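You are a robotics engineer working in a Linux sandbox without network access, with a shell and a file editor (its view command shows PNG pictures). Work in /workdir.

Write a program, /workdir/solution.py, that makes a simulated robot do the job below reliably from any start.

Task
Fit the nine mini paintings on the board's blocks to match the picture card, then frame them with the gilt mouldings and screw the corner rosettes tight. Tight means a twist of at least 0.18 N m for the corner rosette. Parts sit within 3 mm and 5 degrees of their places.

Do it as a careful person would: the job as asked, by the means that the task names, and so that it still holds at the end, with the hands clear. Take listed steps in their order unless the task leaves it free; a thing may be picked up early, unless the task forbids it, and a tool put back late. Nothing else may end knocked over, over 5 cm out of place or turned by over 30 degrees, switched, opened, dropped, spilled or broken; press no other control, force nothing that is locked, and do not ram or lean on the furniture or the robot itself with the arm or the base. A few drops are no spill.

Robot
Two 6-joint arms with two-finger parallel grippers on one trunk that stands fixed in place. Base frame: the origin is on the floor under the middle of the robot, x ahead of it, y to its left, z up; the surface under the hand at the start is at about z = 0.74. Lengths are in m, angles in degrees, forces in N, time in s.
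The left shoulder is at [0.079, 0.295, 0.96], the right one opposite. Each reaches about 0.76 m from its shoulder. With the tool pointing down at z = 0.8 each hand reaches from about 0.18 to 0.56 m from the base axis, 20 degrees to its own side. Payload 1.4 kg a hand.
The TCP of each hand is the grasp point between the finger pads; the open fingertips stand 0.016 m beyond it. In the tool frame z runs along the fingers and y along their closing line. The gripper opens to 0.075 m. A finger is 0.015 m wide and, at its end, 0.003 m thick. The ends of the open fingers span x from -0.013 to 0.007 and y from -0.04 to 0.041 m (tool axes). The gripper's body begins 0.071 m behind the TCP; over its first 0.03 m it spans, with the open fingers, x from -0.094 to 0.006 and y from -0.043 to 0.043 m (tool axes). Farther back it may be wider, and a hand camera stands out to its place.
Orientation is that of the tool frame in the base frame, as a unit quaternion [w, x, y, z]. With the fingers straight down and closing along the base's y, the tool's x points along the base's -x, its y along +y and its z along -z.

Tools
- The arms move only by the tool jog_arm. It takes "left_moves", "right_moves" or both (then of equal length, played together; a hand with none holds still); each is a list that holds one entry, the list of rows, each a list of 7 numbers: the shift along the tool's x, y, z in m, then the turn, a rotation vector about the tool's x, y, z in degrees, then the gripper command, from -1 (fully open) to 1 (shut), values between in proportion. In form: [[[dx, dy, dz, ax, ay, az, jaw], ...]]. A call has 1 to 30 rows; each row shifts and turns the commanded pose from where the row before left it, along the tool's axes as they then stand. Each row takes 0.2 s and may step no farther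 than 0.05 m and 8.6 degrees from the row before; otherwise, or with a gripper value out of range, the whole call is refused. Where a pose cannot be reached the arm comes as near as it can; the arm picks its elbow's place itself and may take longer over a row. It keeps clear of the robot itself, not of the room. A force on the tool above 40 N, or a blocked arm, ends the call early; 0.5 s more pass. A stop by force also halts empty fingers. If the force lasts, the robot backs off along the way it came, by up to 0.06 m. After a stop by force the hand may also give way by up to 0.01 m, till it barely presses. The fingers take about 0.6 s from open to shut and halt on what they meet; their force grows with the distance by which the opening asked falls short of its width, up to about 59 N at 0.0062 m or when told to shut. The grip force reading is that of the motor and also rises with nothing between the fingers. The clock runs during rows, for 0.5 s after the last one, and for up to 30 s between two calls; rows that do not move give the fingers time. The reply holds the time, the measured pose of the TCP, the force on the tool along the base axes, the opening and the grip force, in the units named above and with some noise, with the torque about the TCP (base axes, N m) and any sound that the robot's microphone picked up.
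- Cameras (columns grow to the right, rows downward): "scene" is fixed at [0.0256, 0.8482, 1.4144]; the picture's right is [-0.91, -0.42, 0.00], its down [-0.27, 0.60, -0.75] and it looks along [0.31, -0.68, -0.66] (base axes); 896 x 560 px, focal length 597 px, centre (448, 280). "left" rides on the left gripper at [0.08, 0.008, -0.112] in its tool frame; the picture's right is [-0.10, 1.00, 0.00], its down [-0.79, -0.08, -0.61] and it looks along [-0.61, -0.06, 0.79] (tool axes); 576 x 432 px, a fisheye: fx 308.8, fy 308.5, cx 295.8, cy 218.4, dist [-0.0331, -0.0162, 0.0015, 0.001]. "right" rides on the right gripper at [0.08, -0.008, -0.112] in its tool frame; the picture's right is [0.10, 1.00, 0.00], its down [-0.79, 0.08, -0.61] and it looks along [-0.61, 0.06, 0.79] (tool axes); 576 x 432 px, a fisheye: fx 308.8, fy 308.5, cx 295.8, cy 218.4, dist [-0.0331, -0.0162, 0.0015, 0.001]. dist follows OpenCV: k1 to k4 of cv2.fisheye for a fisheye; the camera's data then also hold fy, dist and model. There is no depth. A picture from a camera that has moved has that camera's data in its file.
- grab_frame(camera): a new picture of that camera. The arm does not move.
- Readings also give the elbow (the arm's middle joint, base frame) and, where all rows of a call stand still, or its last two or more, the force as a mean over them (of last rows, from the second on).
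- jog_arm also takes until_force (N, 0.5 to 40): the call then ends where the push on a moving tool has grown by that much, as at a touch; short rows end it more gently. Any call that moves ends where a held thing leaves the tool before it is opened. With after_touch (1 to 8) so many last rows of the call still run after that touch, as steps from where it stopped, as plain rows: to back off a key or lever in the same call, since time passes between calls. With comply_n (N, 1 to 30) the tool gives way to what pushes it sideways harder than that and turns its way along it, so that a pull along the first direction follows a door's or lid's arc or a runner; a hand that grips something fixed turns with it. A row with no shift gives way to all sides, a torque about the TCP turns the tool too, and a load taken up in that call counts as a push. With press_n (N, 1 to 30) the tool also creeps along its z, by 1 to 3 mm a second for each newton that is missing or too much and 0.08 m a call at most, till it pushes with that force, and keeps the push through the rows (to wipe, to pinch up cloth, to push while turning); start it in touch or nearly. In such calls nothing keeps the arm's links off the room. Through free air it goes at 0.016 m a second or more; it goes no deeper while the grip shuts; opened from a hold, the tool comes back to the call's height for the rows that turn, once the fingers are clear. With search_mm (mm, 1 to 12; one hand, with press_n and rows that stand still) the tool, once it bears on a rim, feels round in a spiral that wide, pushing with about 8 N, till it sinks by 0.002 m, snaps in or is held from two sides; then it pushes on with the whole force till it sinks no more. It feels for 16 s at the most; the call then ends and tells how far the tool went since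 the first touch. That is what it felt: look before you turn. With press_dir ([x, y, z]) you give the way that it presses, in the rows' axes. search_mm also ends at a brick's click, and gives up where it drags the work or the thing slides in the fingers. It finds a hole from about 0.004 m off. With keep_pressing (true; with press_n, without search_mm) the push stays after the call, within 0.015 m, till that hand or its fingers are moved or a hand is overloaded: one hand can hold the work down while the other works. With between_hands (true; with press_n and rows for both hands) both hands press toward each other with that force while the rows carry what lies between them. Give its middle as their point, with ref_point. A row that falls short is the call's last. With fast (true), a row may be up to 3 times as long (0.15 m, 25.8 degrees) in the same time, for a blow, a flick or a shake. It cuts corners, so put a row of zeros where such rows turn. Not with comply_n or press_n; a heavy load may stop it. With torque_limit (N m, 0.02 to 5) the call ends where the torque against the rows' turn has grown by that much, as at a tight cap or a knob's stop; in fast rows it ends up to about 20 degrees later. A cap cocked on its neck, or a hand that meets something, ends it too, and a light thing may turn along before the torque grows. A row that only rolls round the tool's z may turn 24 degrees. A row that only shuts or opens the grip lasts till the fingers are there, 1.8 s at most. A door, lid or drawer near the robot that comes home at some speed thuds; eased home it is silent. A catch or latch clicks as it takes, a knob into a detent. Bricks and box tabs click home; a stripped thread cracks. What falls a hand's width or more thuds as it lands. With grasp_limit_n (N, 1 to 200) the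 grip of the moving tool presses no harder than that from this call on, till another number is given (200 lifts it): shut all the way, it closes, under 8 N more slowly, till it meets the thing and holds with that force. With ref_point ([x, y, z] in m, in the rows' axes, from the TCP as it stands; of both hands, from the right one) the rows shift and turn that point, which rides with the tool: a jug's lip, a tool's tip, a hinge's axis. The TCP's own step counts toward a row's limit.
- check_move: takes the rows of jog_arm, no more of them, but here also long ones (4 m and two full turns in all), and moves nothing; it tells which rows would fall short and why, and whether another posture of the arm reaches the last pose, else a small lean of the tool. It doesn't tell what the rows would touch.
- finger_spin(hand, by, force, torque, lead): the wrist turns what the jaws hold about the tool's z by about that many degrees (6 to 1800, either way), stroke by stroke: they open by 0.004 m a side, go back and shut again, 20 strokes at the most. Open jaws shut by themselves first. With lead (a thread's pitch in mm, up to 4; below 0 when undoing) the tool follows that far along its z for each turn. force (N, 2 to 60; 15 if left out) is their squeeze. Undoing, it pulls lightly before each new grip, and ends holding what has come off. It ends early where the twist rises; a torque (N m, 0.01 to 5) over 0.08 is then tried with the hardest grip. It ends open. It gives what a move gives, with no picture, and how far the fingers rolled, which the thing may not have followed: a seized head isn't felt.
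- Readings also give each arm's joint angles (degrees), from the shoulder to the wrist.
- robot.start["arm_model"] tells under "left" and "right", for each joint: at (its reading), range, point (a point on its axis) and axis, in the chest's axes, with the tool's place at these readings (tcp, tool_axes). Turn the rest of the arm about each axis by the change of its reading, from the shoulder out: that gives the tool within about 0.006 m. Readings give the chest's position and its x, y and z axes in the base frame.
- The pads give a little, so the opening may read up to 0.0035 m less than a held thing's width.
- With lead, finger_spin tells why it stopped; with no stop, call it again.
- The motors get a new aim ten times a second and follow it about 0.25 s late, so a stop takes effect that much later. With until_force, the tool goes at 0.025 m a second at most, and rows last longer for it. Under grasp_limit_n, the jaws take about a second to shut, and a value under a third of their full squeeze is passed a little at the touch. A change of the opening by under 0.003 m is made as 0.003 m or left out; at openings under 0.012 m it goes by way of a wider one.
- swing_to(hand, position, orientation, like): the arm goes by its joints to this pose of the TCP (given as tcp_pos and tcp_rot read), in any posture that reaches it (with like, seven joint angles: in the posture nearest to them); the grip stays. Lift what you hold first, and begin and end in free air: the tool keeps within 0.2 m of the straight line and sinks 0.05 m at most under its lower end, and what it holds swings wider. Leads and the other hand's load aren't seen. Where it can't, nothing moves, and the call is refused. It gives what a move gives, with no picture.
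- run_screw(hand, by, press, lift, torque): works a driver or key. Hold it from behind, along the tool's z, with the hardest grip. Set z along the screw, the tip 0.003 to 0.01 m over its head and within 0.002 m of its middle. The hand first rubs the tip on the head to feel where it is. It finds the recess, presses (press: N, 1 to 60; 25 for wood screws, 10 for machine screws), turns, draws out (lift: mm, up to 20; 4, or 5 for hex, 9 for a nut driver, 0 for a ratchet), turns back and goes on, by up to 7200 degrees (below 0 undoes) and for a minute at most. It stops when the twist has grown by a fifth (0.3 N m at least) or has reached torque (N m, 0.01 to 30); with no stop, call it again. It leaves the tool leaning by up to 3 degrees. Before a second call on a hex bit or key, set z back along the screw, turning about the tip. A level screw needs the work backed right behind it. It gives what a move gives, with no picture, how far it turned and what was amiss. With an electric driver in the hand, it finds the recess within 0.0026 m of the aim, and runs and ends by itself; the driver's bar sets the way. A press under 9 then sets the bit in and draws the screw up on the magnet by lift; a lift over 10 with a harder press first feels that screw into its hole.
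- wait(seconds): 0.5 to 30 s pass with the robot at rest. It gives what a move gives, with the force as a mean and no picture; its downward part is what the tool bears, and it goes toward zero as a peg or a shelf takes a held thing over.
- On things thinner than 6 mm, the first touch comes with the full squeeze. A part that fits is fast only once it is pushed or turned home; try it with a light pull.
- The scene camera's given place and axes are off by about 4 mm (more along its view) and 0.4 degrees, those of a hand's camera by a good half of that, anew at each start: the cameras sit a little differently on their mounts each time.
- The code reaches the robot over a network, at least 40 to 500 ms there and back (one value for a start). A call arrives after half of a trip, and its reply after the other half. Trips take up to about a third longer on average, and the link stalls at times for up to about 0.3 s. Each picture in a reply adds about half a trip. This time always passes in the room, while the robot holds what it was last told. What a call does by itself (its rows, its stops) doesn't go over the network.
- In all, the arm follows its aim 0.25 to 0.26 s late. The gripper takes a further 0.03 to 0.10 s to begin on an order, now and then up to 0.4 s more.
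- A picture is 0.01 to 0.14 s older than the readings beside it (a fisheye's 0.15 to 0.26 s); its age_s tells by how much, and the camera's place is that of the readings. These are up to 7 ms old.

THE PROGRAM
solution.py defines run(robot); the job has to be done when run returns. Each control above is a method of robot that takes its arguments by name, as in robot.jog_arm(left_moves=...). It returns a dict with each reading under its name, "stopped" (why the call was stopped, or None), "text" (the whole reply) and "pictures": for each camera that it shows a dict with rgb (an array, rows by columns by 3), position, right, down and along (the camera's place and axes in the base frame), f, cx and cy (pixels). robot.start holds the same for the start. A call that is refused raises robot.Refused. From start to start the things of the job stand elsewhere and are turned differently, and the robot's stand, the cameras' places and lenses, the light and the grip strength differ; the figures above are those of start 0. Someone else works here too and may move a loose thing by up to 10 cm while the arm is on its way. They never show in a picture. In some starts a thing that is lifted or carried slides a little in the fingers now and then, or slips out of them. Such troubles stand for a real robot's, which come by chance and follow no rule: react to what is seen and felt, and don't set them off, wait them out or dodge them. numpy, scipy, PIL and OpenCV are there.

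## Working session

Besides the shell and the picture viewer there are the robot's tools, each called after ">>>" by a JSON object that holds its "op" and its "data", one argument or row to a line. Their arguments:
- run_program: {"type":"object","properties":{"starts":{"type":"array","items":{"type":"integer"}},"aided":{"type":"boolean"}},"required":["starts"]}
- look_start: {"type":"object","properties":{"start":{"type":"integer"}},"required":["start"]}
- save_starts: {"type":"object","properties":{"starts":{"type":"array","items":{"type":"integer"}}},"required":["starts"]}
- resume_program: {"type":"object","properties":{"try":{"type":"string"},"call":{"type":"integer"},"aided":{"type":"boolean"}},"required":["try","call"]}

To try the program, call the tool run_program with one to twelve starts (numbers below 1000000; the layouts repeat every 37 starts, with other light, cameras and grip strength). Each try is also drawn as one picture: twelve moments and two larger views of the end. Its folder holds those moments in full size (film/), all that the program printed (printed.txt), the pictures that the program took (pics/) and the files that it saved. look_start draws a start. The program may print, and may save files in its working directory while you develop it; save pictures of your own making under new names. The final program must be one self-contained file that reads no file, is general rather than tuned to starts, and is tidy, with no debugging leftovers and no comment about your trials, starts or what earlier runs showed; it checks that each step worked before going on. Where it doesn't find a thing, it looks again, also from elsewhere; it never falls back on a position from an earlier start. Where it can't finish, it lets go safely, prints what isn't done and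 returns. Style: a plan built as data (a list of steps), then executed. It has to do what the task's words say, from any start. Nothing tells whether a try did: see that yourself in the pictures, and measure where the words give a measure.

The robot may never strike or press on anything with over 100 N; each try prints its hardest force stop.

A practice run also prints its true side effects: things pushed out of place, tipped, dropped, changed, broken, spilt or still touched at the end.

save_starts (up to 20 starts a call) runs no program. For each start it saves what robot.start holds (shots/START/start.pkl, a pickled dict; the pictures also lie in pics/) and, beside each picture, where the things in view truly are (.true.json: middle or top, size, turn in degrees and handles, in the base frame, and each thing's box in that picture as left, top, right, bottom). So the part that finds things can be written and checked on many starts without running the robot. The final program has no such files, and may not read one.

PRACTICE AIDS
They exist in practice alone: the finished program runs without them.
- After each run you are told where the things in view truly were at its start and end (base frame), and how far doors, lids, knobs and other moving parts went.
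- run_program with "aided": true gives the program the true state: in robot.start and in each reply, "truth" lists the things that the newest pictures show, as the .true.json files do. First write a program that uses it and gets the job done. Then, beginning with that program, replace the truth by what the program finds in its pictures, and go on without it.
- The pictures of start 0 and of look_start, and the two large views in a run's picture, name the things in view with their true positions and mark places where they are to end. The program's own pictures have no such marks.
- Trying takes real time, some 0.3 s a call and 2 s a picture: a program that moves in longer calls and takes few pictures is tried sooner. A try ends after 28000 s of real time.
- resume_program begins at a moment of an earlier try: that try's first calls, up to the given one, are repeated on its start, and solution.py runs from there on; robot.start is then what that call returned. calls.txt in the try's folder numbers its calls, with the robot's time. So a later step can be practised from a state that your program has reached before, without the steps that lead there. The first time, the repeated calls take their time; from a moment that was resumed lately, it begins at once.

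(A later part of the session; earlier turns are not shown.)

View /workdir/tmp/a.png

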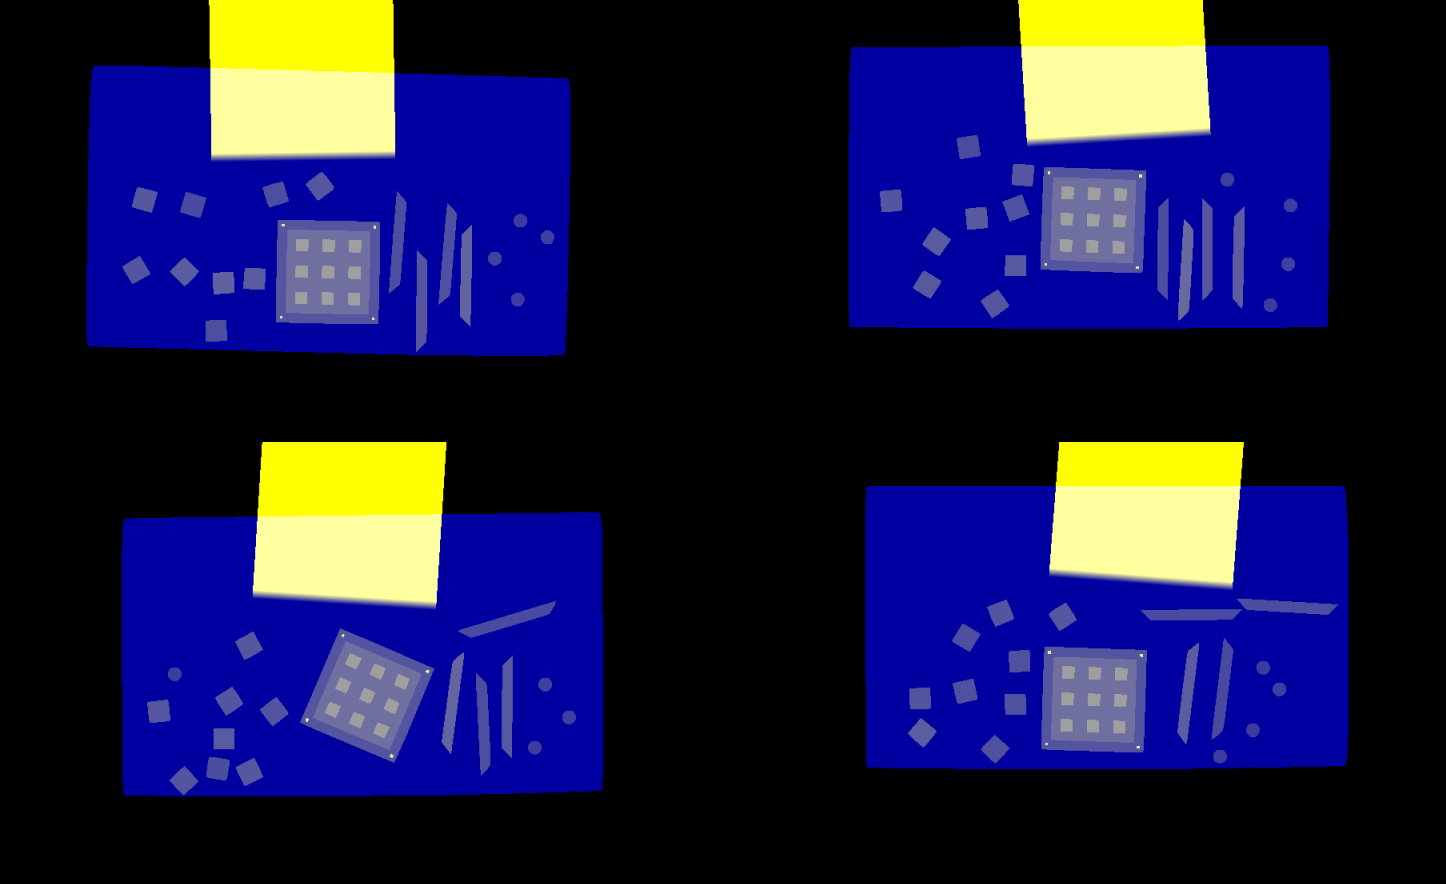

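```bash
cd /workdir; ls; wc -l src/*.py dev/*.py
```

```text
dev
pics
runs
shots
solution.py
src
start0
tmp
  102 src/a_geometry.py
  173 src/b_arm.py
  117 src/c_shapes.py
  228 src/d_vision.py
   76 src/e_calibration.py
  187 src/f_scene.py
   37 dev/ba.py
   83 dev/base.py
  108 dev/bfit.py
   23 dev/ctl.py
   10 dev/ctl2.py
   63 dev/darm.py
   41 dev/exp.py
   22 dev/geo1.py
   28 dev/kfit.py
   36 dev/kfit2.py
   57 dev/kfit3.py
   33 dev/lab.py
   29 dev/layouts.py
   18 dev/mont.py
   10 dev/t1.py
   21 dev/t10.py
   34 dev/t11.py
   15 dev/t12.py
   15 dev/t2.py
   16 dev/t3.py
   17 dev/t4.py
   11 dev/t5.py
   16 dev/t6.py
   20 dev/t7.py
    5 dev/t8.py
   19 dev/t9.py
   57 dev/vis.py
 1727 total
```

```bash
cd /workdir; cat src/a_geometry.py src/b_arm.py src/c_shapes.py
```

```text
"""Fits nine mini paintings on a board as a picture card shows them, frames them with four
mouldings and screws four rosettes tight.

The hand cameras find all things by their known shapes, and views of the board calibrate the arms.
The job is a list of steps (see make_plan); each step looks again, acts and checks its result.
Lengths are in metres and angles in radians; a pose is a 4 x 4 matrix.
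"""
from dataclasses import dataclass, replace
from functools import cached_property
from itertools import product

import cv2
import numpy as np
from numpy.linalg import inv, norm
from scipy.optimize import least_squares
from scipy.spatial.transform import Rotation

MM = 0.001
DEG = np.pi / 180
QUARTER = np.pi / 2
X, Y, Z = range(3)
TABLE = 0.74


class Setback(Exception):
    """Something did not go as planned; the step may be tried again."""


# ---------------------------------------------------------------------------------------- poses

def shift(x=0.0, y=0.0, z=0.0):
    offset = np.stack(np.broadcast_arrays(x, y, z), -1)
    pose = np.tile(np.eye(4), offset.shape[:-1] + (1, 1))
    pose[..., :3, 3] = offset
    return pose


def turn(axis, angle):
    pose = np.tile(np.eye(4), np.shape(angle) + (1, 1))
    i, j = (axis + 1) % 3, (axis + 2) % 3
    pose[..., i, i] = pose[..., j, j] = np.cos(angle)
    pose[..., j, i] = np.sin(angle)
    pose[..., i, j] = -np.sin(angle)
    return pose


def upright(x, y, z, yaw):
    return shift(x, y, z) @ turn(Z, yaw)


def stance(x, y, z, heading, tilt):
    """A hand's pose: its heading, and its tilt back toward its camera, in degrees."""
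    return upright(x, y, z, np.multiply(heading, DEG)) @ turn(Y, np.multiply(tilt, -DEG))


def motion(step):
    """The pose that a shift and a rotation vector (six numbers) stand for."""
    pose = shift(*step[:3])
    pose[:3, :3] = Rotation.from_rotvec(step[3:]).as_matrix()
    return pose


def step_of(pose):
    """The inverse of motion."""
    return np.concatenate([pose[..., :3, 3], Rotation.from_matrix(pose[..., :3, :3]).as_rotvec()], -1)


def place_of(pose):
    return pose[..., :3, 3]


def yaw_of(pose):
    return np.arctan2(pose[..., 1, 0], pose[..., 0, 0])


def lean_of(pose):
    return np.arccos(np.clip(pose[..., 2, 2], -1, 1))


def levelled(pose):
    return upright(*place_of(pose), yaw_of(pose))


def apply(pose, points):
    return np.asarray(points) @ np.swapaxes(pose[..., :3, :3], -1, -2) + (
        place_of(pose) if pose.ndim == 2 else place_of(pose)[..., None, :])


def wrap(angle, period=2 * np.pi):
    return (angle + period / 2) % period - period / 2


def unit(vectors):
    return vectors / (norm(vectors, axis=-1, keepdims=True) + 1e-12)


def rigid(axes, place):
    """The pose with the given place whose axes come nearest to the given columns."""
    left, _, right = np.linalg.svd(axes)
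    pose = shift(*place)
    pose[:3, :3] = left @ right
    return pose
# ----------------------------------------------------------------------------------------- arms
# A hand's frame lies between the ends of the fingers: z runs up the fingers, y along their
# closing line and x away from the hand's camera.

SHOULDER_OUT, UPPER_ARM, FOREARM_OUT, FOREARM, WRIST = 0.02, 0.264, -0.06, 0.245, 0.074
KINK = np.arctan2(-FOREARM_OUT, FOREARM)
WRIST_TO_TCP = shift(0.044, 0, 0.1664)
TCP_TO_HAND = shift(0.0025, 0, 0.016) @ turn(Y, np.pi)
JOINT_LOW = np.array([-100, -85, 20, -84, -84, -114]) * DEG
JOINT_HIGH = np.array([100, 114, 168, 84, 84, 114]) * DEG
FRICTION_LAG = np.array([0.13, 0.68, 0.45, 0.25, 0.35, 0.28]) * DEG
FULLY_OPEN = 0.075
# How far off a calibration may be: six joints, the base's place and lean, the camera's mount.
CALIBRATION_SPREAD = np.array([3 * DEG] * 6 + [6 * MM] * 3 + [0.5 * DEG] * 2 + [1.5 * MM] * 3 + [0.3 * DEG] * 3)


def camera_pose(picture):
    return rigid(np.array([picture[axis] for axis in ("right", "down", "along")]).T, picture["position"])


class Arm:
    """One arm: its calibrated kinematics, and moves that make up for the friction of its joints."""

    def __init__(self, robot, name):
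        self.robot, self.name = robot, name
        self.side = 1 if name == "left" else -1
        self.base = shift(0.06, 0.3 * self.side, 0.96)
        self.calibration = np.zeros(len(CALIBRATION_SPREAD))
        self.read(robot.start)
        self.picture = robot.start["pictures"][name]
        self.given_mount = inv(self.tcp_at(self.joints) @ TCP_TO_HAND) @ camera_pose(self.picture)
        self.aim = self.joints.copy()
        self.sag = np.zeros(6)
        self.opening = FULLY_OPEN
        self.load = None
        self.fingertips = None

    def tcp_at(self, joints):
        """Where the motors put the TCP at these joint angles."""
        q = np.moveaxis(joints, -1, 0)
        return (self.base @ turn(Z, q[0]) @ shift(SHOULDER_OUT) @ turn(Y, q[1]) @ shift(z=UPPER_ARM)
                @ turn(Y, q[2]) @ shift(FOREARM_OUT, 0, FOREARM) @ turn(Y, q[3]) @ shift(z=WRIST)
                @ turn(X, q[4]) @ turn(Z, q[5]) @ WRIST_TO_TCP)

    def base_error(self):
        return self.base @ motion(np.append(self.calibration[6:11], 0)) @ inv(self.base)

    def hand_at(self, joints):
        """Where the hand truly is at these joint readings."""
        return self.base_error() @ self.tcp_at(joints + self.calibration[:6]) @ TCP_TO_HAND

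    def mount(self):
        return shift(*self.calibration[11:14]) @ self.given_mount @ motion(np.r_[0, 0, 0, self.calibration[14:]])

    def solve(self, hand, limit=JOINT_LOW[2] - KINK):
        """Joint readings for hand poses, and how much reach is to spare (below 0: it falls short)."""
        wrist = inv(self.base_error() @ self.base) @ hand @ inv(WRIST_TO_TCP @ TCP_TO_HAND)
        x, y, z = np.moveaxis(place_of(wrist), -1, 0)
        swing = np.arctan2(y, x)
        axes = turn(Z, -swing) @ wrist
        pitch = np.arctan2(axes[..., 0, 2], axes[..., 2, 2]) % (2 * np.pi)
        sway = -np.arcsin(np.clip(axes[..., 1, 2], -1, 1))
        roll = np.arctan2(axes[..., 1, 0], axes[..., 1, 1])
        out = np.hypot(x, y) - SHOULDER_OUT - WRIST * np.sin(pitch)
        up = z - WRIST * np.cos(pitch)
        lower = np.hypot(FOREARM_OUT, FOREARM)
        longest = UPPER_ARM ** 2 + lower ** 2 + 2 * UPPER_ARM * lower * np.cos(limit)
        spare = np.sqrt(np.maximum(longest - up ** 2, 0)) - out
        out = out + np.minimum(spare, 0)
        bend = np.arccos(np.clip((out ** 2 + up ** 2 - UPPER_ARM ** 2 - lower ** 2) / (2 * UPPER_ARM * lower), -1, 1))
        shoulder = np.arctan2(out, up) - np.arctan2(lower * np.sin(bend), UPPER_ARM + lower * np.cos(bend))
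        joints = np.stack([swing, shoulder, bend + KINK, pitch - shoulder - bend - KINK, sway, roll], -1)
        return joints - self.calibration[:6], spare

    def reaches(self, hand, margin=0.0):
        """Whether the hand can take these poses, with some length and angle to spare."""
        joints, spare = self.solve(hand)
        room = np.minimum(joints - JOINT_LOW, JOINT_HIGH - joints)[..., [0, 1, 3, 4, 5]].min(-1)
        return (spare >= margin) & (room >= margin * 5) & (joints[..., 2] <= JOINT_HIGH[2])

    def meets_body(self, hands, points):
        """Whether these points of the hand come too near the robot's platform or the arm's own column."""
        nominal = self.tcp_at(self.solve(hands)[0]) @ TCP_TO_HAND
        x, y, z = np.moveaxis(np.concatenate([apply(nominal, points), apply(hands, points) + (0.01, 0, 0.01)], -2), -1, 0)
        return ((x < 0.176) & (abs(y) < 0.46) & (z < 0.875) | (np.hypot(x - 0.06, abs(y) - 0.3) < 0.085)).any(-1)

    def read(self, reply):
        """Takes in a reply; the TCP's reading refines the coarser joint readings."""
        angles, sign = np.array(reply[self.name + "_joint angles"]) * DEG, -self.side
        joints = np.array([sign * angles[0], angles[1], angles[3], angles[4],
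                           sign * (angles[5] - QUARTER), sign * angles[6]])
        w, *xyz = reply[self.name + "_tcp_rot"]
        tcp = rigid(Rotation.from_quat([*xyz, w]).as_matrix(), reply[self.name + "_tcp_pos"])
        errors = step_of(inv(tcp) @ self.tcp_at(joints + np.vstack([np.zeros(6), np.eye(6) * 1e-5])))
        errors /= [0.1 * MM] * 3 + [0.06 * DEG] * 3
        slopes = np.vstack([(errors[1:] - errors[0]).T / 1e-5, np.eye(6) / (0.04 * DEG)])
        self.joints = joints - np.linalg.lstsq(slopes, np.append(errors[0], np.zeros(6)), rcond=None)[0]
        self.gap = reply[self.name + "_gripper_width"]
        self.force = np.array(reply[self.name + "_wrist_force"])
        self.torque = np.array(reply[self.name + "_ft_torque"])

    def read_camera(self, picture):
        """Takes in the camera's place that comes with a picture: it is newer than the last reply."""
        self.picture = picture
        hand = self.base_error() @ camera_pose(picture) @ inv(self.given_mount)
        self.joints = self.solve(hand, limit=0)[0] + self.calibration[:6]

    @property
    def hand(self):
        return self.hand_at(self.joints)

    def send(self, aims, **options):
        """Plays joint aims as rows of jog_arm. Returns why it stopped early, or None."""
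        jaw = float(np.clip(1 - 2 * self.opening / FULLY_OPEN, -1, 1))
        for first in range(0, len(aims), 30):
            chunk = np.vstack([self.aim, aims[first:first + 30]])
            tcps = self.tcp_at(chunk)
            steps = step_of(inv(tcps[:-1]) @ tcps[1:]) / ([1] * 3 + [DEG] * 3)
            fast = norm(steps[:, :3], axis=1).max() > 0.049 or norm(steps[:, 3:], axis=1).max() > 8.5
            reply = self.robot.jog_arm(**{self.name + "_moves": [[[*row, jaw] for row in steps.tolist()]]},
                                       **options, **({"fast": True} if fast else {}))
            self.read(reply)
            stopped = reply["stopped"] or next((key for key in reply if "out of reach" in key), None)
            self.aim = self.joints.copy() if stopped else chunk[-1]
            if stopped:
                return stopped
        return None

    def follow(self, path, rest=1, free=True, **options):
        """Follows joint angles; each aim leads its joint by the lag that friction and weight cause."""
        path = np.vstack([self.joints, path])
        way = np.clip((self.aim - self.joints - self.sag) / FRICTION_LAG, -1, 1)
        aims = []
        for before, joints in zip(path, path[1:]):
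            way = np.clip(way + (joints - before) / (0.02 * DEG), -1, 1)
            aims.append(joints + self.sag + way * FRICTION_LAG)
        stopped = self.send(np.array(aims + aims[-1:] * rest), **options)
        if stopped:
            raise Setback(stopped)
        if free:
            lag = self.aim - self.joints
            moved = (self.joints - path[0]) * way > 0.05 * DEG
            sag = np.where(moved, 0.4 * self.sag + 0.6 * (lag - way * FRICTION_LAG), self.sag)
            self.sag = np.clip(np.clip(sag, lag - FRICTION_LAG, lag + FRICTION_LAG), -2.5 * DEG, 2.5 * DEG)

    def route(self, waypoints, stride=0.045, start=None):
        """Joint angles along straight lines through hand poses; the roll keeps within its range."""
        path = [self.joints if start is None else self.solve(start)[0]]
        for goal in waypoints:
            joints = np.array([path[-1], self.solve(goal)[0]])
            ends = self.hand_at(joints)
            angles = Rotation.from_matrix(ends[:, :3, :3]).as_euler("ZYX")
            angles[:, 0] = joints[:, 0] - joints[:, 5] + wrap(angles[:, 0] - joints[:, 0] + joints[:, 5])
            count = 1 + int(max(norm(np.diff(place_of(ends), axis=0)) / stride, norm(np.diff(angles, axis=0)) / (15 * DEG)))
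            yaw, pitch, roll = np.linspace(*angles, count + 1)[1:].T
            poses = upright(*np.linspace(*place_of(ends), count + 1)[1:].T, yaw) @ turn(Y, pitch) @ turn(X, roll)
            path.extend(np.clip(self.solve(poses)[0], JOINT_LOW - 2 * DEG, JOINT_HIGH + 2 * DEG))
        return np.array(path[1:])

    def go(self, *waypoints, stride=0.045, **options):
        self.follow(self.route(waypoints, stride), **options)

    def settle(self, goal, within=0.4 * MM, tries=4):
        """Corrects small errors until the fingertips are at the goal."""
        for _ in range(tries):
            error = step_of(inv(goal) @ self.hand)
            if norm(error[:3]) < within and norm(error[3:]) < within * 20:
                break
            self.go(goal)

    def grip(self, opening, **options):
        self.opening = opening
        self.send(np.array([self.aim] * 2), **options)
# --------------------------------------------------------------------------------------- shapes
# Each thing's frame lies under its middle, with z up. A shape is a list of upright prisms.

BLUE, WOOD, DARK, BLOCK = (105, 135, 165), (175, 120, 70), (62, 52, 45), (225, 165, 100)
GOLD, RED, WHITE, GREY = (165, 120, 42), (150, 30, 35), (225, 215, 195), (130, 135, 140)
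BOARD_HALF, BOARD_TOP, MAT_HALF, MAT_TOP = 0.127, 0.012, 0.1025, 0.0159
BLOCK_HALF, BLOCK_TOP, BLOCK_PITCH = 0.0144, 0.0228, 0.066
STUD_OUT, STUD_RADIUS, STUD_TOP = 0.1147, 0.0025, 0.0335
TILE_HALF, TILE_PITCH = 0.027, 0.071
CELLS = list(product((1, 0, -1), repeat=2))


@dataclass
class Prism:
    """An outline (counter-clockwise) between two heights, in a colour on a ground.
    Without a ground the colour is a picture, and the edges may show as any step of colour."""
    outline: np.ndarray
    bottom: float
    top: object
    colour: object
    ground: object
    spacing: float = 4 * MM

    @cached_property
    def rim(self):
        """Points along the outline, the outward direction at each, and the height of the top there."""
        points, outward, tops = [], [], []
        ends = np.roll(self.outline, -1, 0)
        for start, end, top in zip(self.outline, ends, np.broadcast_to(self.top, len(ends))):
            count = max(1, round(norm(end - start) / self.spacing))
            inset = (count > 4) * np.linspace(0.3, -0.3, count)
            points.extend(start + (end - start) * ((np.arange(count) + 0.5 + inset) / count)[:, None])
            outward.extend([unit(end - start) @ [[0, -1, 0], [1, 0, 0]]] * count)
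            tops.extend([top] * count)
        return np.array(points), np.array(outward), np.array(tops)

    @cached_property
    def hull(self):
        points = np.vstack([self.outline, self.rim[0][::3]])
        return np.vstack([np.c_[points, np.full(len(points), z)] for z in (self.bottom, np.max(self.top))])

    def covers(self, points, margin=0.0):
        """Whether these points (x, y) lie within the outline, widened by a margin."""
        outward = unit(np.roll(self.outline, -1, 0) - self.outline) @ [[0, -1], [1, 0]]
        return (points @ outward.T < (self.outline * outward).sum(1) + margin).all(-1)

    def moved(self, pose):
        return replace(self, outline=self.outline @ pose[:2, :2].T + pose[:2, 3],
                       bottom=self.bottom + pose[2, 3], top=np.add(self.top, pose[2, 3]))


def box(half_x, half_y=None, x=0.0, y=0.0):
    return np.array([(1, 1), (-1, 1), (-1, -1), (1, -1)]) * (half_x, half_y or half_x) + (x, y)


def disc(radius, sides):
    angles = np.arange(sides) * 2 * np.pi / sides
    return np.c_[np.cos(angles), np.sin(angles)] * radius


def painting_shape(art):
    return [Prism(box(0.0251), 0, 0.012, art, None, 2 * MM)]


BOARD = [Prism(box(BOARD_HALF), 0.003, BOARD_TOP, WOOD, BLUE, 7 * MM),
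         Prism(box(MAT_HALF), 0.0128, MAT_TOP, DARK, WOOD, 6 * MM),
         *(Prism(box(BLOCK_HALF, None, i * BLOCK_PITCH, j * BLOCK_PITCH), BLOCK_TOP, BLOCK_TOP, BLOCK, DARK)
           for i, j in CELLS)]
STUDS = [Prism(box(STUD_RADIUS, None, x, y), BOARD_TOP, STUD_TOP, GREY, WOOD) for x, y in box(STUD_OUT)]
MOULDING_SHAPE = [Prism(np.array([(126.5, 11.9), (-126.5, 11.9), (-102.7, -11.9), (102.7, -11.9)]) * MM,
                        0, (0.013, 0.0125, 0.012, 0.0125), GOLD, BLUE, 3 * MM)]
ROSETTE_SHAPE = [Prism(disc(0.016, 48), 0, 0.0093, GOLD, BLUE), Prism(disc(0.0049, 16), 0.0116, 0.012, RED, GOLD)]
CARD = [Prism(box(0.1365), 0, 0, GOLD, WHITE, 10 * MM), Prism(box(0.1106), 0, 0, DARK, GOLD, 8 * MM),
        *(Prism(box(TILE_HALF, None, i * TILE_PITCH, j * TILE_PITCH), 0, 0, GREY, DARK, 8 * MM) for i, j in CELLS)]
CARD_SHEET = np.c_[box(0.215, 0.154, 0.06), np.zeros(4)]
CARD_STAND = turn(X, 60 * DEG) @ shift(0, 0.153)
FINGERTIP = np.array([(0, 38.0), (7, 35.7), (12, 42.7), (0, 40.5)]) * MM
FINGERTIPS = [Prism(outline, 0, 0, (45, 42, 40), GREY, 0.7 * MM) for outline in (FINGERTIP, FINGERTIP[::-1] * (1, -1))]
FINGERTIP_PLANE = shift(-0.0035) @ turn(Y, -QUARTER)


@dataclass(eq=False)
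class Kind:
    """A kind of part: its width between the fingers, how far above its foot the fingertips hold it,
    and how the hand may stand to it (degrees)."""
    name: str
    width: float
    depth: float
    headings: range
    round: bool = False


PAINTING = Kind("painting", 0.05, 3 * MM, range(0, 360, 90))
MOULDING = Kind("moulding", 0.024, 6 * MM, range(0, 360, 180))
ROSETTE = Kind("rosette", 0.032, 2.5 * MM, range(0, 360, 15), round=True)


def finger_points(gap, side):
    """Points whose hull hides as much of a hand camera's picture as one finger does."""
    return np.array([(-0.0035, 0, 0), (0.0035, 0, 0), (-0.0035, 0.003, 0), (0.0035, 0.003, 0), (-0.003, 0.02, 0.055),
                     (0.004, 0, 0.072), (0.004, 0.033, 0.071), (0.06, 0, 0.072), (0.06, 0.025, 0.072)]
                    ) * (1, side, 1) + (0, side * gap / 2, 0)


def palm_points(gap):
    half = max(0.045, gap / 2 + 0.022)
    return np.array(list(product((0.004, 0.096), (-half, half), (0.072, 0.125))))


def hand_cloud(gap):
    """Points all over the fingers, the gripper's body and the camera, in the hand's frame."""
    tip = np.array([(-3.5, 0, 0), (3.5, 0, 0), (-3.5, 3, 0), (3.5, 3, 0)]) * MM
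    root = np.array([(4, 0, 72), (60, 0, 72), (-3, 28, 72), (75, 25, 72)]) * MM
    finger = np.vstack([tip + (root - tip) * share for share in (0, 0.07, 0.15, 0.25, 0.4, 0.6, 0.8, 1)]) + (0, gap / 2, 0)
    body = list(product((0.004, 0.05, 0.096), (-0.06, 0, 0.06), (0.072, 0.1, 0.125)))
    camera = np.vstack([np.eye(3), -np.eye(3)]) * 0.016 + (-0.0775, 0, 0.128)
    return np.vstack([finger, finger * (1, -1, 1), body, camera, [(-0.03, 0, 0.125), (0.13, 0, 0.2)]])
```

```bash
cd /workdir; cat src/d_vision.py src/e_calibration.py
```

```text
# --------------------------------------------------------------------------------------- vision

OPPONENT = np.array([(0.2, 0.2, 0.2), (0.7, 0, -0.7), (-0.6, 1.2, -0.6)], np.float32).T


@dataclass
class Fit:
    """A pose found in a picture, its covariance, and the number and share of edges that bear it out."""
    pose: np.ndarray
    covariance: np.ndarray
    count: int
    support: float


class View:
    """One picture of a hand camera, with the arm's state at that moment."""

    def __init__(self, arm, picture):
        self.arm, self.joints, self.lens = arm, arm.joints.copy(), picture
        self.rgb = cv2.GaussianBlur(picture["rgb"].astype(np.float32), (0, 0), 0.6)
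        rows, columns = np.indices(self.rgb.shape[:2])
        self.clear = (np.hypot((columns - picture["cx"]) / picture["f"], (rows - picture["cy"]) / picture["fy"]) < 0.93
                      ).astype(np.uint8)
        for points in (finger_points(arm.gap, 1), finger_points(arm.gap, -1), palm_points(arm.gap)):
            self.clear = self.without([apply(self.hand, points)])

    @property
    def hand(self):
        return self.arm.hand_at(self.joints)

    @property
    def camera(self):
        return self.hand @ self.arm.mount()

    def pixels(self, points):
        x, y, z = np.moveaxis(apply(inv(self.camera), points), -1, 0)
        off_axis = np.hypot(x, y) + 1e-12
        angle = np.minimum(np.arctan2(off_axis, z), 1.4)
        scale = angle * np.polyval([*self.lens["dist"][::-1], 1], angle ** 2) / off_axis
        return np.stack([self.lens["f"] * x * scale + self.lens["cx"], self.lens["fy"] * y * scale + self.lens["cy"]], -1)

    def without(self, bodies):
        """The mask of usable pixels, less those that the hulls of these sets of points cover."""
        clear = self.clear.copy()
        for points in bodies:
            corners = points[cv2.convexHull(self.pixels(points).astype(np.float32), returnPoints=False)[:, 0]]
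            border = np.linspace(corners, np.roll(corners, -1, 0), 8, axis=1).reshape(-1, 3)
            border = np.round(self.pixels(border)).astype(np.int32)
            cv2.polylines(cv2.fillPoly(clear, [border], 0), [border], True, 0, 5)
        return clear

    def shows(self, points, hands=None):
        """Whether these points are in plain sight, or would be with the hand in other poses."""
        pixels = self.pixels(points if hands is None else apply(self.hand @ inv(hands), points))
        return sample(self.clear, pixels.reshape(-1, len(points), 2)).reshape(pixels.shape[:-1]) > 0

    def flatten(self, plane, half, grain, clear=None):
        """The picture as it falls on a plane (columns along its x, rows along its y), and where it is usable."""
        steps = [np.arange(-round(h / grain), round(h / grain) + 1) * grain for h in np.broadcast_to(half, 2)]
        x, y = np.meshgrid(*steps)
        pixels = self.pixels(apply(plane, np.stack([x, y, 0 * x], -1)))
        return sample(self.rgb, pixels), sample(self.clear if clear is None else clear, pixels).astype(np.float32)


def sample(image, pixels):
    return cv2.remap(image, pixels.astype(np.float32), None, cv2.INTER_LINEAR)


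def contrasts(rgb, usable, width):
    """Local colour contrast: it hardly depends on exposure, colour cast or shade."""
    def mean(sigma):
        return cv2.GaussianBlur(logs, (0, 0), sigma) / (cv2.GaussianBlur(usable, (0, 0), sigma)[..., None] + 1e-4)
    logs = np.log(rgb + 8) @ OPPONENT * usable[..., None]
    contrast = 5 * (mean(0.6) - mean(width))
    return contrast / np.sqrt(1 + (contrast ** 2).sum(-1, keepdims=True)) * usable[..., None]


class Pattern:
    """What a thing looks like from above, for finding it roughly anywhere on a plane."""

    def __init__(self, shape, grain, width):
        self.outline, self.grain, self.width = shape[0].outline, grain, width
        self.reach = int(norm(shape[0].outline, axis=1).max() / grain + 2 * width)
        size = 8 * self.reach + 1
        rgb, self.footprint = np.full((size, size, 3), shape[0].ground or BLUE, np.float32), np.zeros((size, size), np.float32)
        for prism in shape:
            corners = np.round(prism.outline / grain * 4).astype(np.int32) + 4 * self.reach
            cv2.fillPoly(self.footprint, [corners], 1)
            if prism.ground:
                cv2.fillPoly(rgb, [corners], prism.colour)
            else:
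                warp = cv2.getAffineTransform(np.float32(box(0.5, None, 0.5, 0.5)[:3] * (len(prism.colour) - 1)), np.float32(corners[:3]))
                cv2.warpAffine(prism.colour, warp, (size, size), rgb, borderMode=cv2.BORDER_TRANSPARENT)
        rgb = cv2.GaussianBlur(rgb, (0, 0), 1.5)[::4, ::4]
        self.footprint = cv2.dilate(self.footprint[::4, ::4], np.ones((2 * int(width) + 1,) * 2))
        self.contrasts = contrasts(rgb, np.ones_like(self.footprint), width) * self.footprint[..., None]

    def turned(self, yaw):
        warp = cv2.getRotationMatrix2D((self.reach, self.reach), -yaw / DEG, 1)
        return [cv2.warpAffine(layer, warp, self.footprint.shape) for layer in (self.contrasts, self.footprint)]


def search(view, patterns, plane, half, yaws, most=1, clear=None):
    """The best matches of each pattern on a plane: (score up to 1, pattern's index, pose on the plane)."""
    grain, reach = patterns[0].grain, patterns[0].reach
    seen = contrasts(*view.flatten(plane, np.add(half, reach * grain), grain, clear), patterns[0].width)
    scores = np.zeros((len(patterns), len(yaws), seen.shape[0] - 2 * reach, seen.shape[1] - 2 * reach), np.float32)
    for k, yaw in enumerate(yaws):
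        turned = [pattern.turned(yaw) for pattern in patterns]
        energy = cv2.matchTemplate((seen ** 2).sum(-1), turned[0][1], cv2.TM_CCORR)
        for index, (wanted, _) in enumerate(turned):
            scores[index, k] = 2 * cv2.matchTemplate(seen, wanted, cv2.TM_CCORR) / (energy + (wanted ** 2).sum())
    matches = []
    for index, score in enumerate(scores):
        best = score.max(0)
        for _ in range(most):
            row, column = np.unravel_index(best.argmax(), best.shape)
            x, y = (np.array([column, row]) - np.array(best.shape[::-1]) // 2) * grain
            pose = upright(x, y, 0, yaws[score[:, row, column].argmax()])
            matches.append((float(best[row, column]), index, plane @ pose))
            taken = 1.8 * patterns[index].outline @ pose[:2, :2].T / grain + (column, row)
            cv2.fillPoly(best, [np.round(taken).astype(np.int32)], -1)
    return sorted(matches, key=lambda match: -match[0])


def visible_edges(shape, eye):
    """Edge points that an eye sees, their outward directions and the colour steps across them (0: any)."""
    edges = []
    for index, prism in enumerate(shape):
        points, outward, tops = prism.rim
        facing = ((eye[:2] - points) * outward[:, :2]).sum(1) > 0
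        step = np.zeros(3)
        if prism.ground:
            change = np.log(np.add(prism.ground, 8) / np.add(prism.colour, 8))
            step = (change - 0.7 * change.mean()) / ((change - 0.7 * change.mean()) @ change)
        marks = np.tile([*step, index], (len(points), 1))
        edges.append(np.c_[points, np.where(facing, prism.bottom, tops), outward, marks])
        if not prism.ground:
            edges.append(np.c_[points, tops, outward, marks][facing])
    edges = np.vstack(edges)
    for index, prism in enumerate(shape):
        below = np.flatnonzero((edges[:, 2] < np.min(prism.top) - 0.5 * MM) & (edges[:, 9] != index) & np.less(prism.bottom, prism.top).all())
        points = edges[below, :3]
        through = points + (eye - points) * ((np.min(prism.top) - points[:, 2:]) / (eye[2] - points[:, 2:]))
        edges = np.delete(edges, below[prism.covers(np.linspace(points, through, 3)[..., :2], 1.5 * MM).any(0)], 0)
    return np.split(edges[:, :9], 3, axis=1)


class Probes:
    """The picture along short lines across the edges of a shape at a supposed pose."""

    def __init__(self, view, shape, pose, clear, length):
        points, outward, steps = visible_edges(shape, apply(inv(pose), place_of(view.camera)))
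        pixels = view.pixels(apply(pose, points))
        along, out = (view.pixels(apply(pose, points + 1e-4 * way)) - pixels for way in (np.cross((0, 0, 1), outward), outward))
        across = unit(along[:, ::-1] * (1, -1))
        across *= np.sign((across * out).sum(1))[:, None]
        self.offsets = np.arange(-length, length + 0.25, 0.5)
        lines = pixels[:, None] + across[:, None] * np.arange(-length - 2, length + 2.25, 0.5)[:, None]
        colours, usable = sample(view.rgb, lines) + 8, sample(clear, lines)
        usable = usable[:, 2:-6] * usable[:, 6:-2]
        self.slopes = np.stack([((view.pixels(apply(pose @ motion(1e-6 * way), points)) - pixels) * across).sum(1) / 1e-6
                                for way in np.eye(6)], 1)
        change = np.log(colours[:, 8:] / colours[:, :-8])
        signed = steps.any(1)[:, None]
        strength = np.where(signed, 2 * (change * steps[:, None]).sum(-1), 5 * norm(change @ OPPONENT, axis=-1) - 0.2)
        self.strength = np.tanh(np.maximum(strength, 0)) * usable
        self.rise = colours[:, 6:-2] - colours[:, 2:-6]
        self.weights = np.where(signed[..., None], steps[:, None], change @ OPPONENT @ OPPONENT.T) / (colours[:, 8:] + colours[:, :-8])
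        self.usable = usable[:, len(self.offsets) // 2] > 0

    def score(self, steps):
        """How well the edges would agree with the picture after each of these small motions."""
        index = np.clip(np.round(2 * (steps @ self.slopes.T - self.offsets[0])), 0, len(self.offsets) - 1).astype(int)
        return self.strength[np.arange(len(self.slopes)), index].sum(1)

    def nearest(self, window):
        """The offset of the edge nearest to each line's middle, in pixels, and its strength."""
        lines = np.arange(len(self.slopes))
        peak = (self.strength * np.exp(-(self.offsets / window) ** 2 / 2)).argmax(1)
        rise = np.maximum((self.rise * self.weights[lines, peak][:, None]).sum(-1), 0) ** 2
        offset = self.offsets[peak]
        for _ in range(4):
            near = rise * np.exp(-((self.offsets - offset[:, None]) / 1.5) ** 2 / 2) + 1e-12
            offset = near @ self.offsets / near.sum(1)
        return offset, self.strength[lines, peak] * self.usable


def fit(view, shape, guess, spread, clear=None):
    """Fits a shape's edges to a picture. Spread says how far off the guess may be: sideways,
    in height (which moves a thing along the line of sight), in lean and in yaw."""
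    clear = view.clear if clear is None else clear
    basis = np.diag(np.array(spread)[[0, 0, 1, 2, 2, 3]])
    sight = unit(apply(inv(guess), place_of(view.camera)))
    basis[:3, 2] = sight / max(sight[2], 0.5) * spread[1]
    prior = inv(basis @ basis.T)
    probes, step = Probes(view, shape, guess, clear, 20), np.zeros(6)
    if probes.usable.sum() < 8:
        return Fit(guess, inv(prior), 0, 0.0)
    draws = np.random.default_rng(0).normal(size=(400, 6))
    for scale in (1, 1, 0.6, 0.4, 0.25, 0.15):
        steps = np.vstack([step, step + scale * draws @ basis.T])
        step = steps[(probes.score(steps) - 0.01 * probes.usable.sum() * ((steps @ prior) * steps).sum(1)).argmax()]
        draws = np.roll(draws, 1, axis=1)
    pose = guess @ motion(step)
    for window in (4, 3, 2, 1.5, 1.5, 1.5):
        probes = Probes(view, shape, pose, clear, 8)
        offset, strength = probes.nearest(window)
        drift, step = step_of(inv(guess) @ pose), np.zeros(6)
        for _ in range(3):
            weights = strength ** 2 / (1 + ((offset - probes.slopes @ step) / (0.4 * window)) ** 2) ** 2
            covariance = inv(probes.slopes.T * weights @ probes.slopes + prior)
            step = covariance @ (probes.slopes.T * weights @ offset - prior @ drift)
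        pose = pose @ motion(step)
    count = int(((abs(offset - probes.slopes @ step) < 1) & (strength > 0.4)).sum())
    return Fit(pose, covariance, count, count / max(probes.usable.sum(), 1))


def likeness(view, pose, arts):
    """How like each artwork (rows) a painting's face is, turned by each number of quarters (columns)."""
    def features(rgb):
        logs = cv2.GaussianBlur(np.log(rgb[3:-3, 3:-3] + 8) @ OPPONENT, (0, 0), 1.2)[seen]
        return unit((logs - logs.mean(0)).ravel())
    face, usable = view.flatten(pose @ shift(z=0.012), 0.025, 0.05 / (len(arts[0]) - 1))
    seen = usable[3:-3, 3:-3] > 0
    if seen.mean() < 0.6:
        return np.zeros((len(arts), 4))
    return np.array([[features(np.rot90(art, -quarters)) for quarters in range(4)] for art in arts]) @ features(face)
# ---------------------------------------------------------------------------------- calibration

def find_fingertips(views):
    """Where the open hand lies in its camera's frame, from the brightest pixels of several pictures."""
    view = View(views[0].arm, dict(views[0].lens, rgb=np.max([view.lens["rgb"] for view in views], 0)))
    found = fit(view, FINGERTIPS, view.hand @ FINGERTIP_PLANE, (2.5 * MM, 1.2 * MM, 0.1 * DEG, 0.1 * DEG), 1 + 0 * view.clear)
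    return place_of(inv(view.camera) @ found.pose @ inv(FINGERTIP_PLANE)) if found.support > 0.55 else None


def sight_bare_board(view, guess):
    """The fit of the empty board near a guess, or None."""
    found = fit(view, BOARD, guess, (5 * MM, 12 * MM, 3 * DEG, 3 * DEG))
    found = fit(view, BOARD, found.pose, (2 * MM, 8 * MM, 3 * DEG, 2 * DEG))
    return found if found.count > 150 and found.support > 0.7 else None


def search_bare_board(views):
    """The board's rough place on which most views agree, and those views with their fits."""
    pattern, sightings = Pattern(BOARD, 3 * MM, 4), []
    for view in views:
        match = search(view, [pattern], shift(0.45, 0, TABLE + MAT_TOP), (0.27, 0.3), np.arange(-45, 45, 5) * DEG)[0]
        found = sight_bare_board(view, match[2] @ shift(z=-MAT_TOP))
        if found:
            sightings.append((view, found))
    if not sightings:
        raise Setback("the board is not in sight")
    places = np.array([place_of(found.pose) for _, found in sightings])
    agree = norm(places[:, None] - places, axis=2) < 0.05
    best = (agree @ [found.count for _, found in sightings] + 1e-3 * np.array([found.count for _, found in sightings])).argmax()
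    board = upright(*places[best, :2], TABLE, wrap(yaw_of(sightings[best][1].pose), QUARTER))
    for _, found in sightings:
        found.pose = found.pose @ turn(Z, QUARTER * np.round((yaw_of(board) - yaw_of(found.pose)) / QUARTER))
    return board, [sighting for sighting, agrees in zip(sightings, agree[best]) if agrees]


def calibrate(arm, sightings, board, leeway=0.1):
    """Fits an arm's calibration to sightings of the board, which may lie elsewhere by some leeway.
    Returns the board's pose and how many of the sightings it bears out."""
    joints = np.array([view.joints for view, _ in sightings])
    seen = np.array([inv(view.camera) @ found.pose for view, found in sightings])
    scatter = np.diag([0.7 * MM] * 3 + [0.15 * DEG] * 3) ** 2
    weights = inv(np.linalg.cholesky([found.covariance + scatter for _, found in sightings]))

    def pose_of(values):
        return board @ upright(values[0], values[1], 0, values[2])

    def misses(values):
        arm.calibration = values[3:] * CALIBRATION_SPREAD
        return step_of(inv(arm.hand_at(joints) @ arm.mount() @ seen) @ pose_of(values))

    def errors(values):
        return np.concatenate([(weights @ misses(values)[..., None]).ravel(), values[:3] / leeway, values[3:],
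                               [] if arm.fingertips is None else apply(arm.mount(), arm.fingertips) / (0.1 * MM)])

    start = np.r_[0, 0, 0, arm.calibration / CALIBRATION_SPREAD]
    values = least_squares(errors, start, loss="soft_l1", f_scale=2, x_scale="jac", ftol=1e-4, max_nfev=40).x
    return pose_of(values), int((norm(misses(values)[:, :3], axis=1) < 5 * MM).sum())


def recalibrate(arm, views, board, leeway=0.1):
    """Sights the board in all views where the present calibration expects it, and calibrates anew."""
    sightings = [(view, sight_bare_board(view, board)) for view in views]
    sightings = [(view, found) for view, found in sightings if found]
    return calibrate(arm, sightings, board, leeway) if sightings else (board, 0)


def views_of_board(arm, board, count):
    """Hand poses that show the board from postures as different as can be."""
    heading, tilt, height = np.array(list(product(range(-180, 180, 15), (-10, 5, 20, 35), (0.09, 0.14, 0.22)))).T
    hands = upright(*place_of(board), heading * DEG) @ turn(Y, -tilt * DEG) @ shift(0.02, 0, height)
    hands = hands[arm.reaches(hands, 0.01) & (place_of(hands @ arm.mount())[:, 0] > 0.17) & (place_of(hands)[:, 0] < 0.52)]
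    postures = arm.solve(hands)[0] * (1, 1, 0.6, 1, 2, 0.5)
    chosen = [postures[:, 5].argmax()]
    while len(chosen) < count:
        chosen.append(norm(postures[:, None] - postures[chosen], axis=2).min(1).argmax())
    return hands[sorted(chosen, key=lambda index: postures[index, 5])]
```

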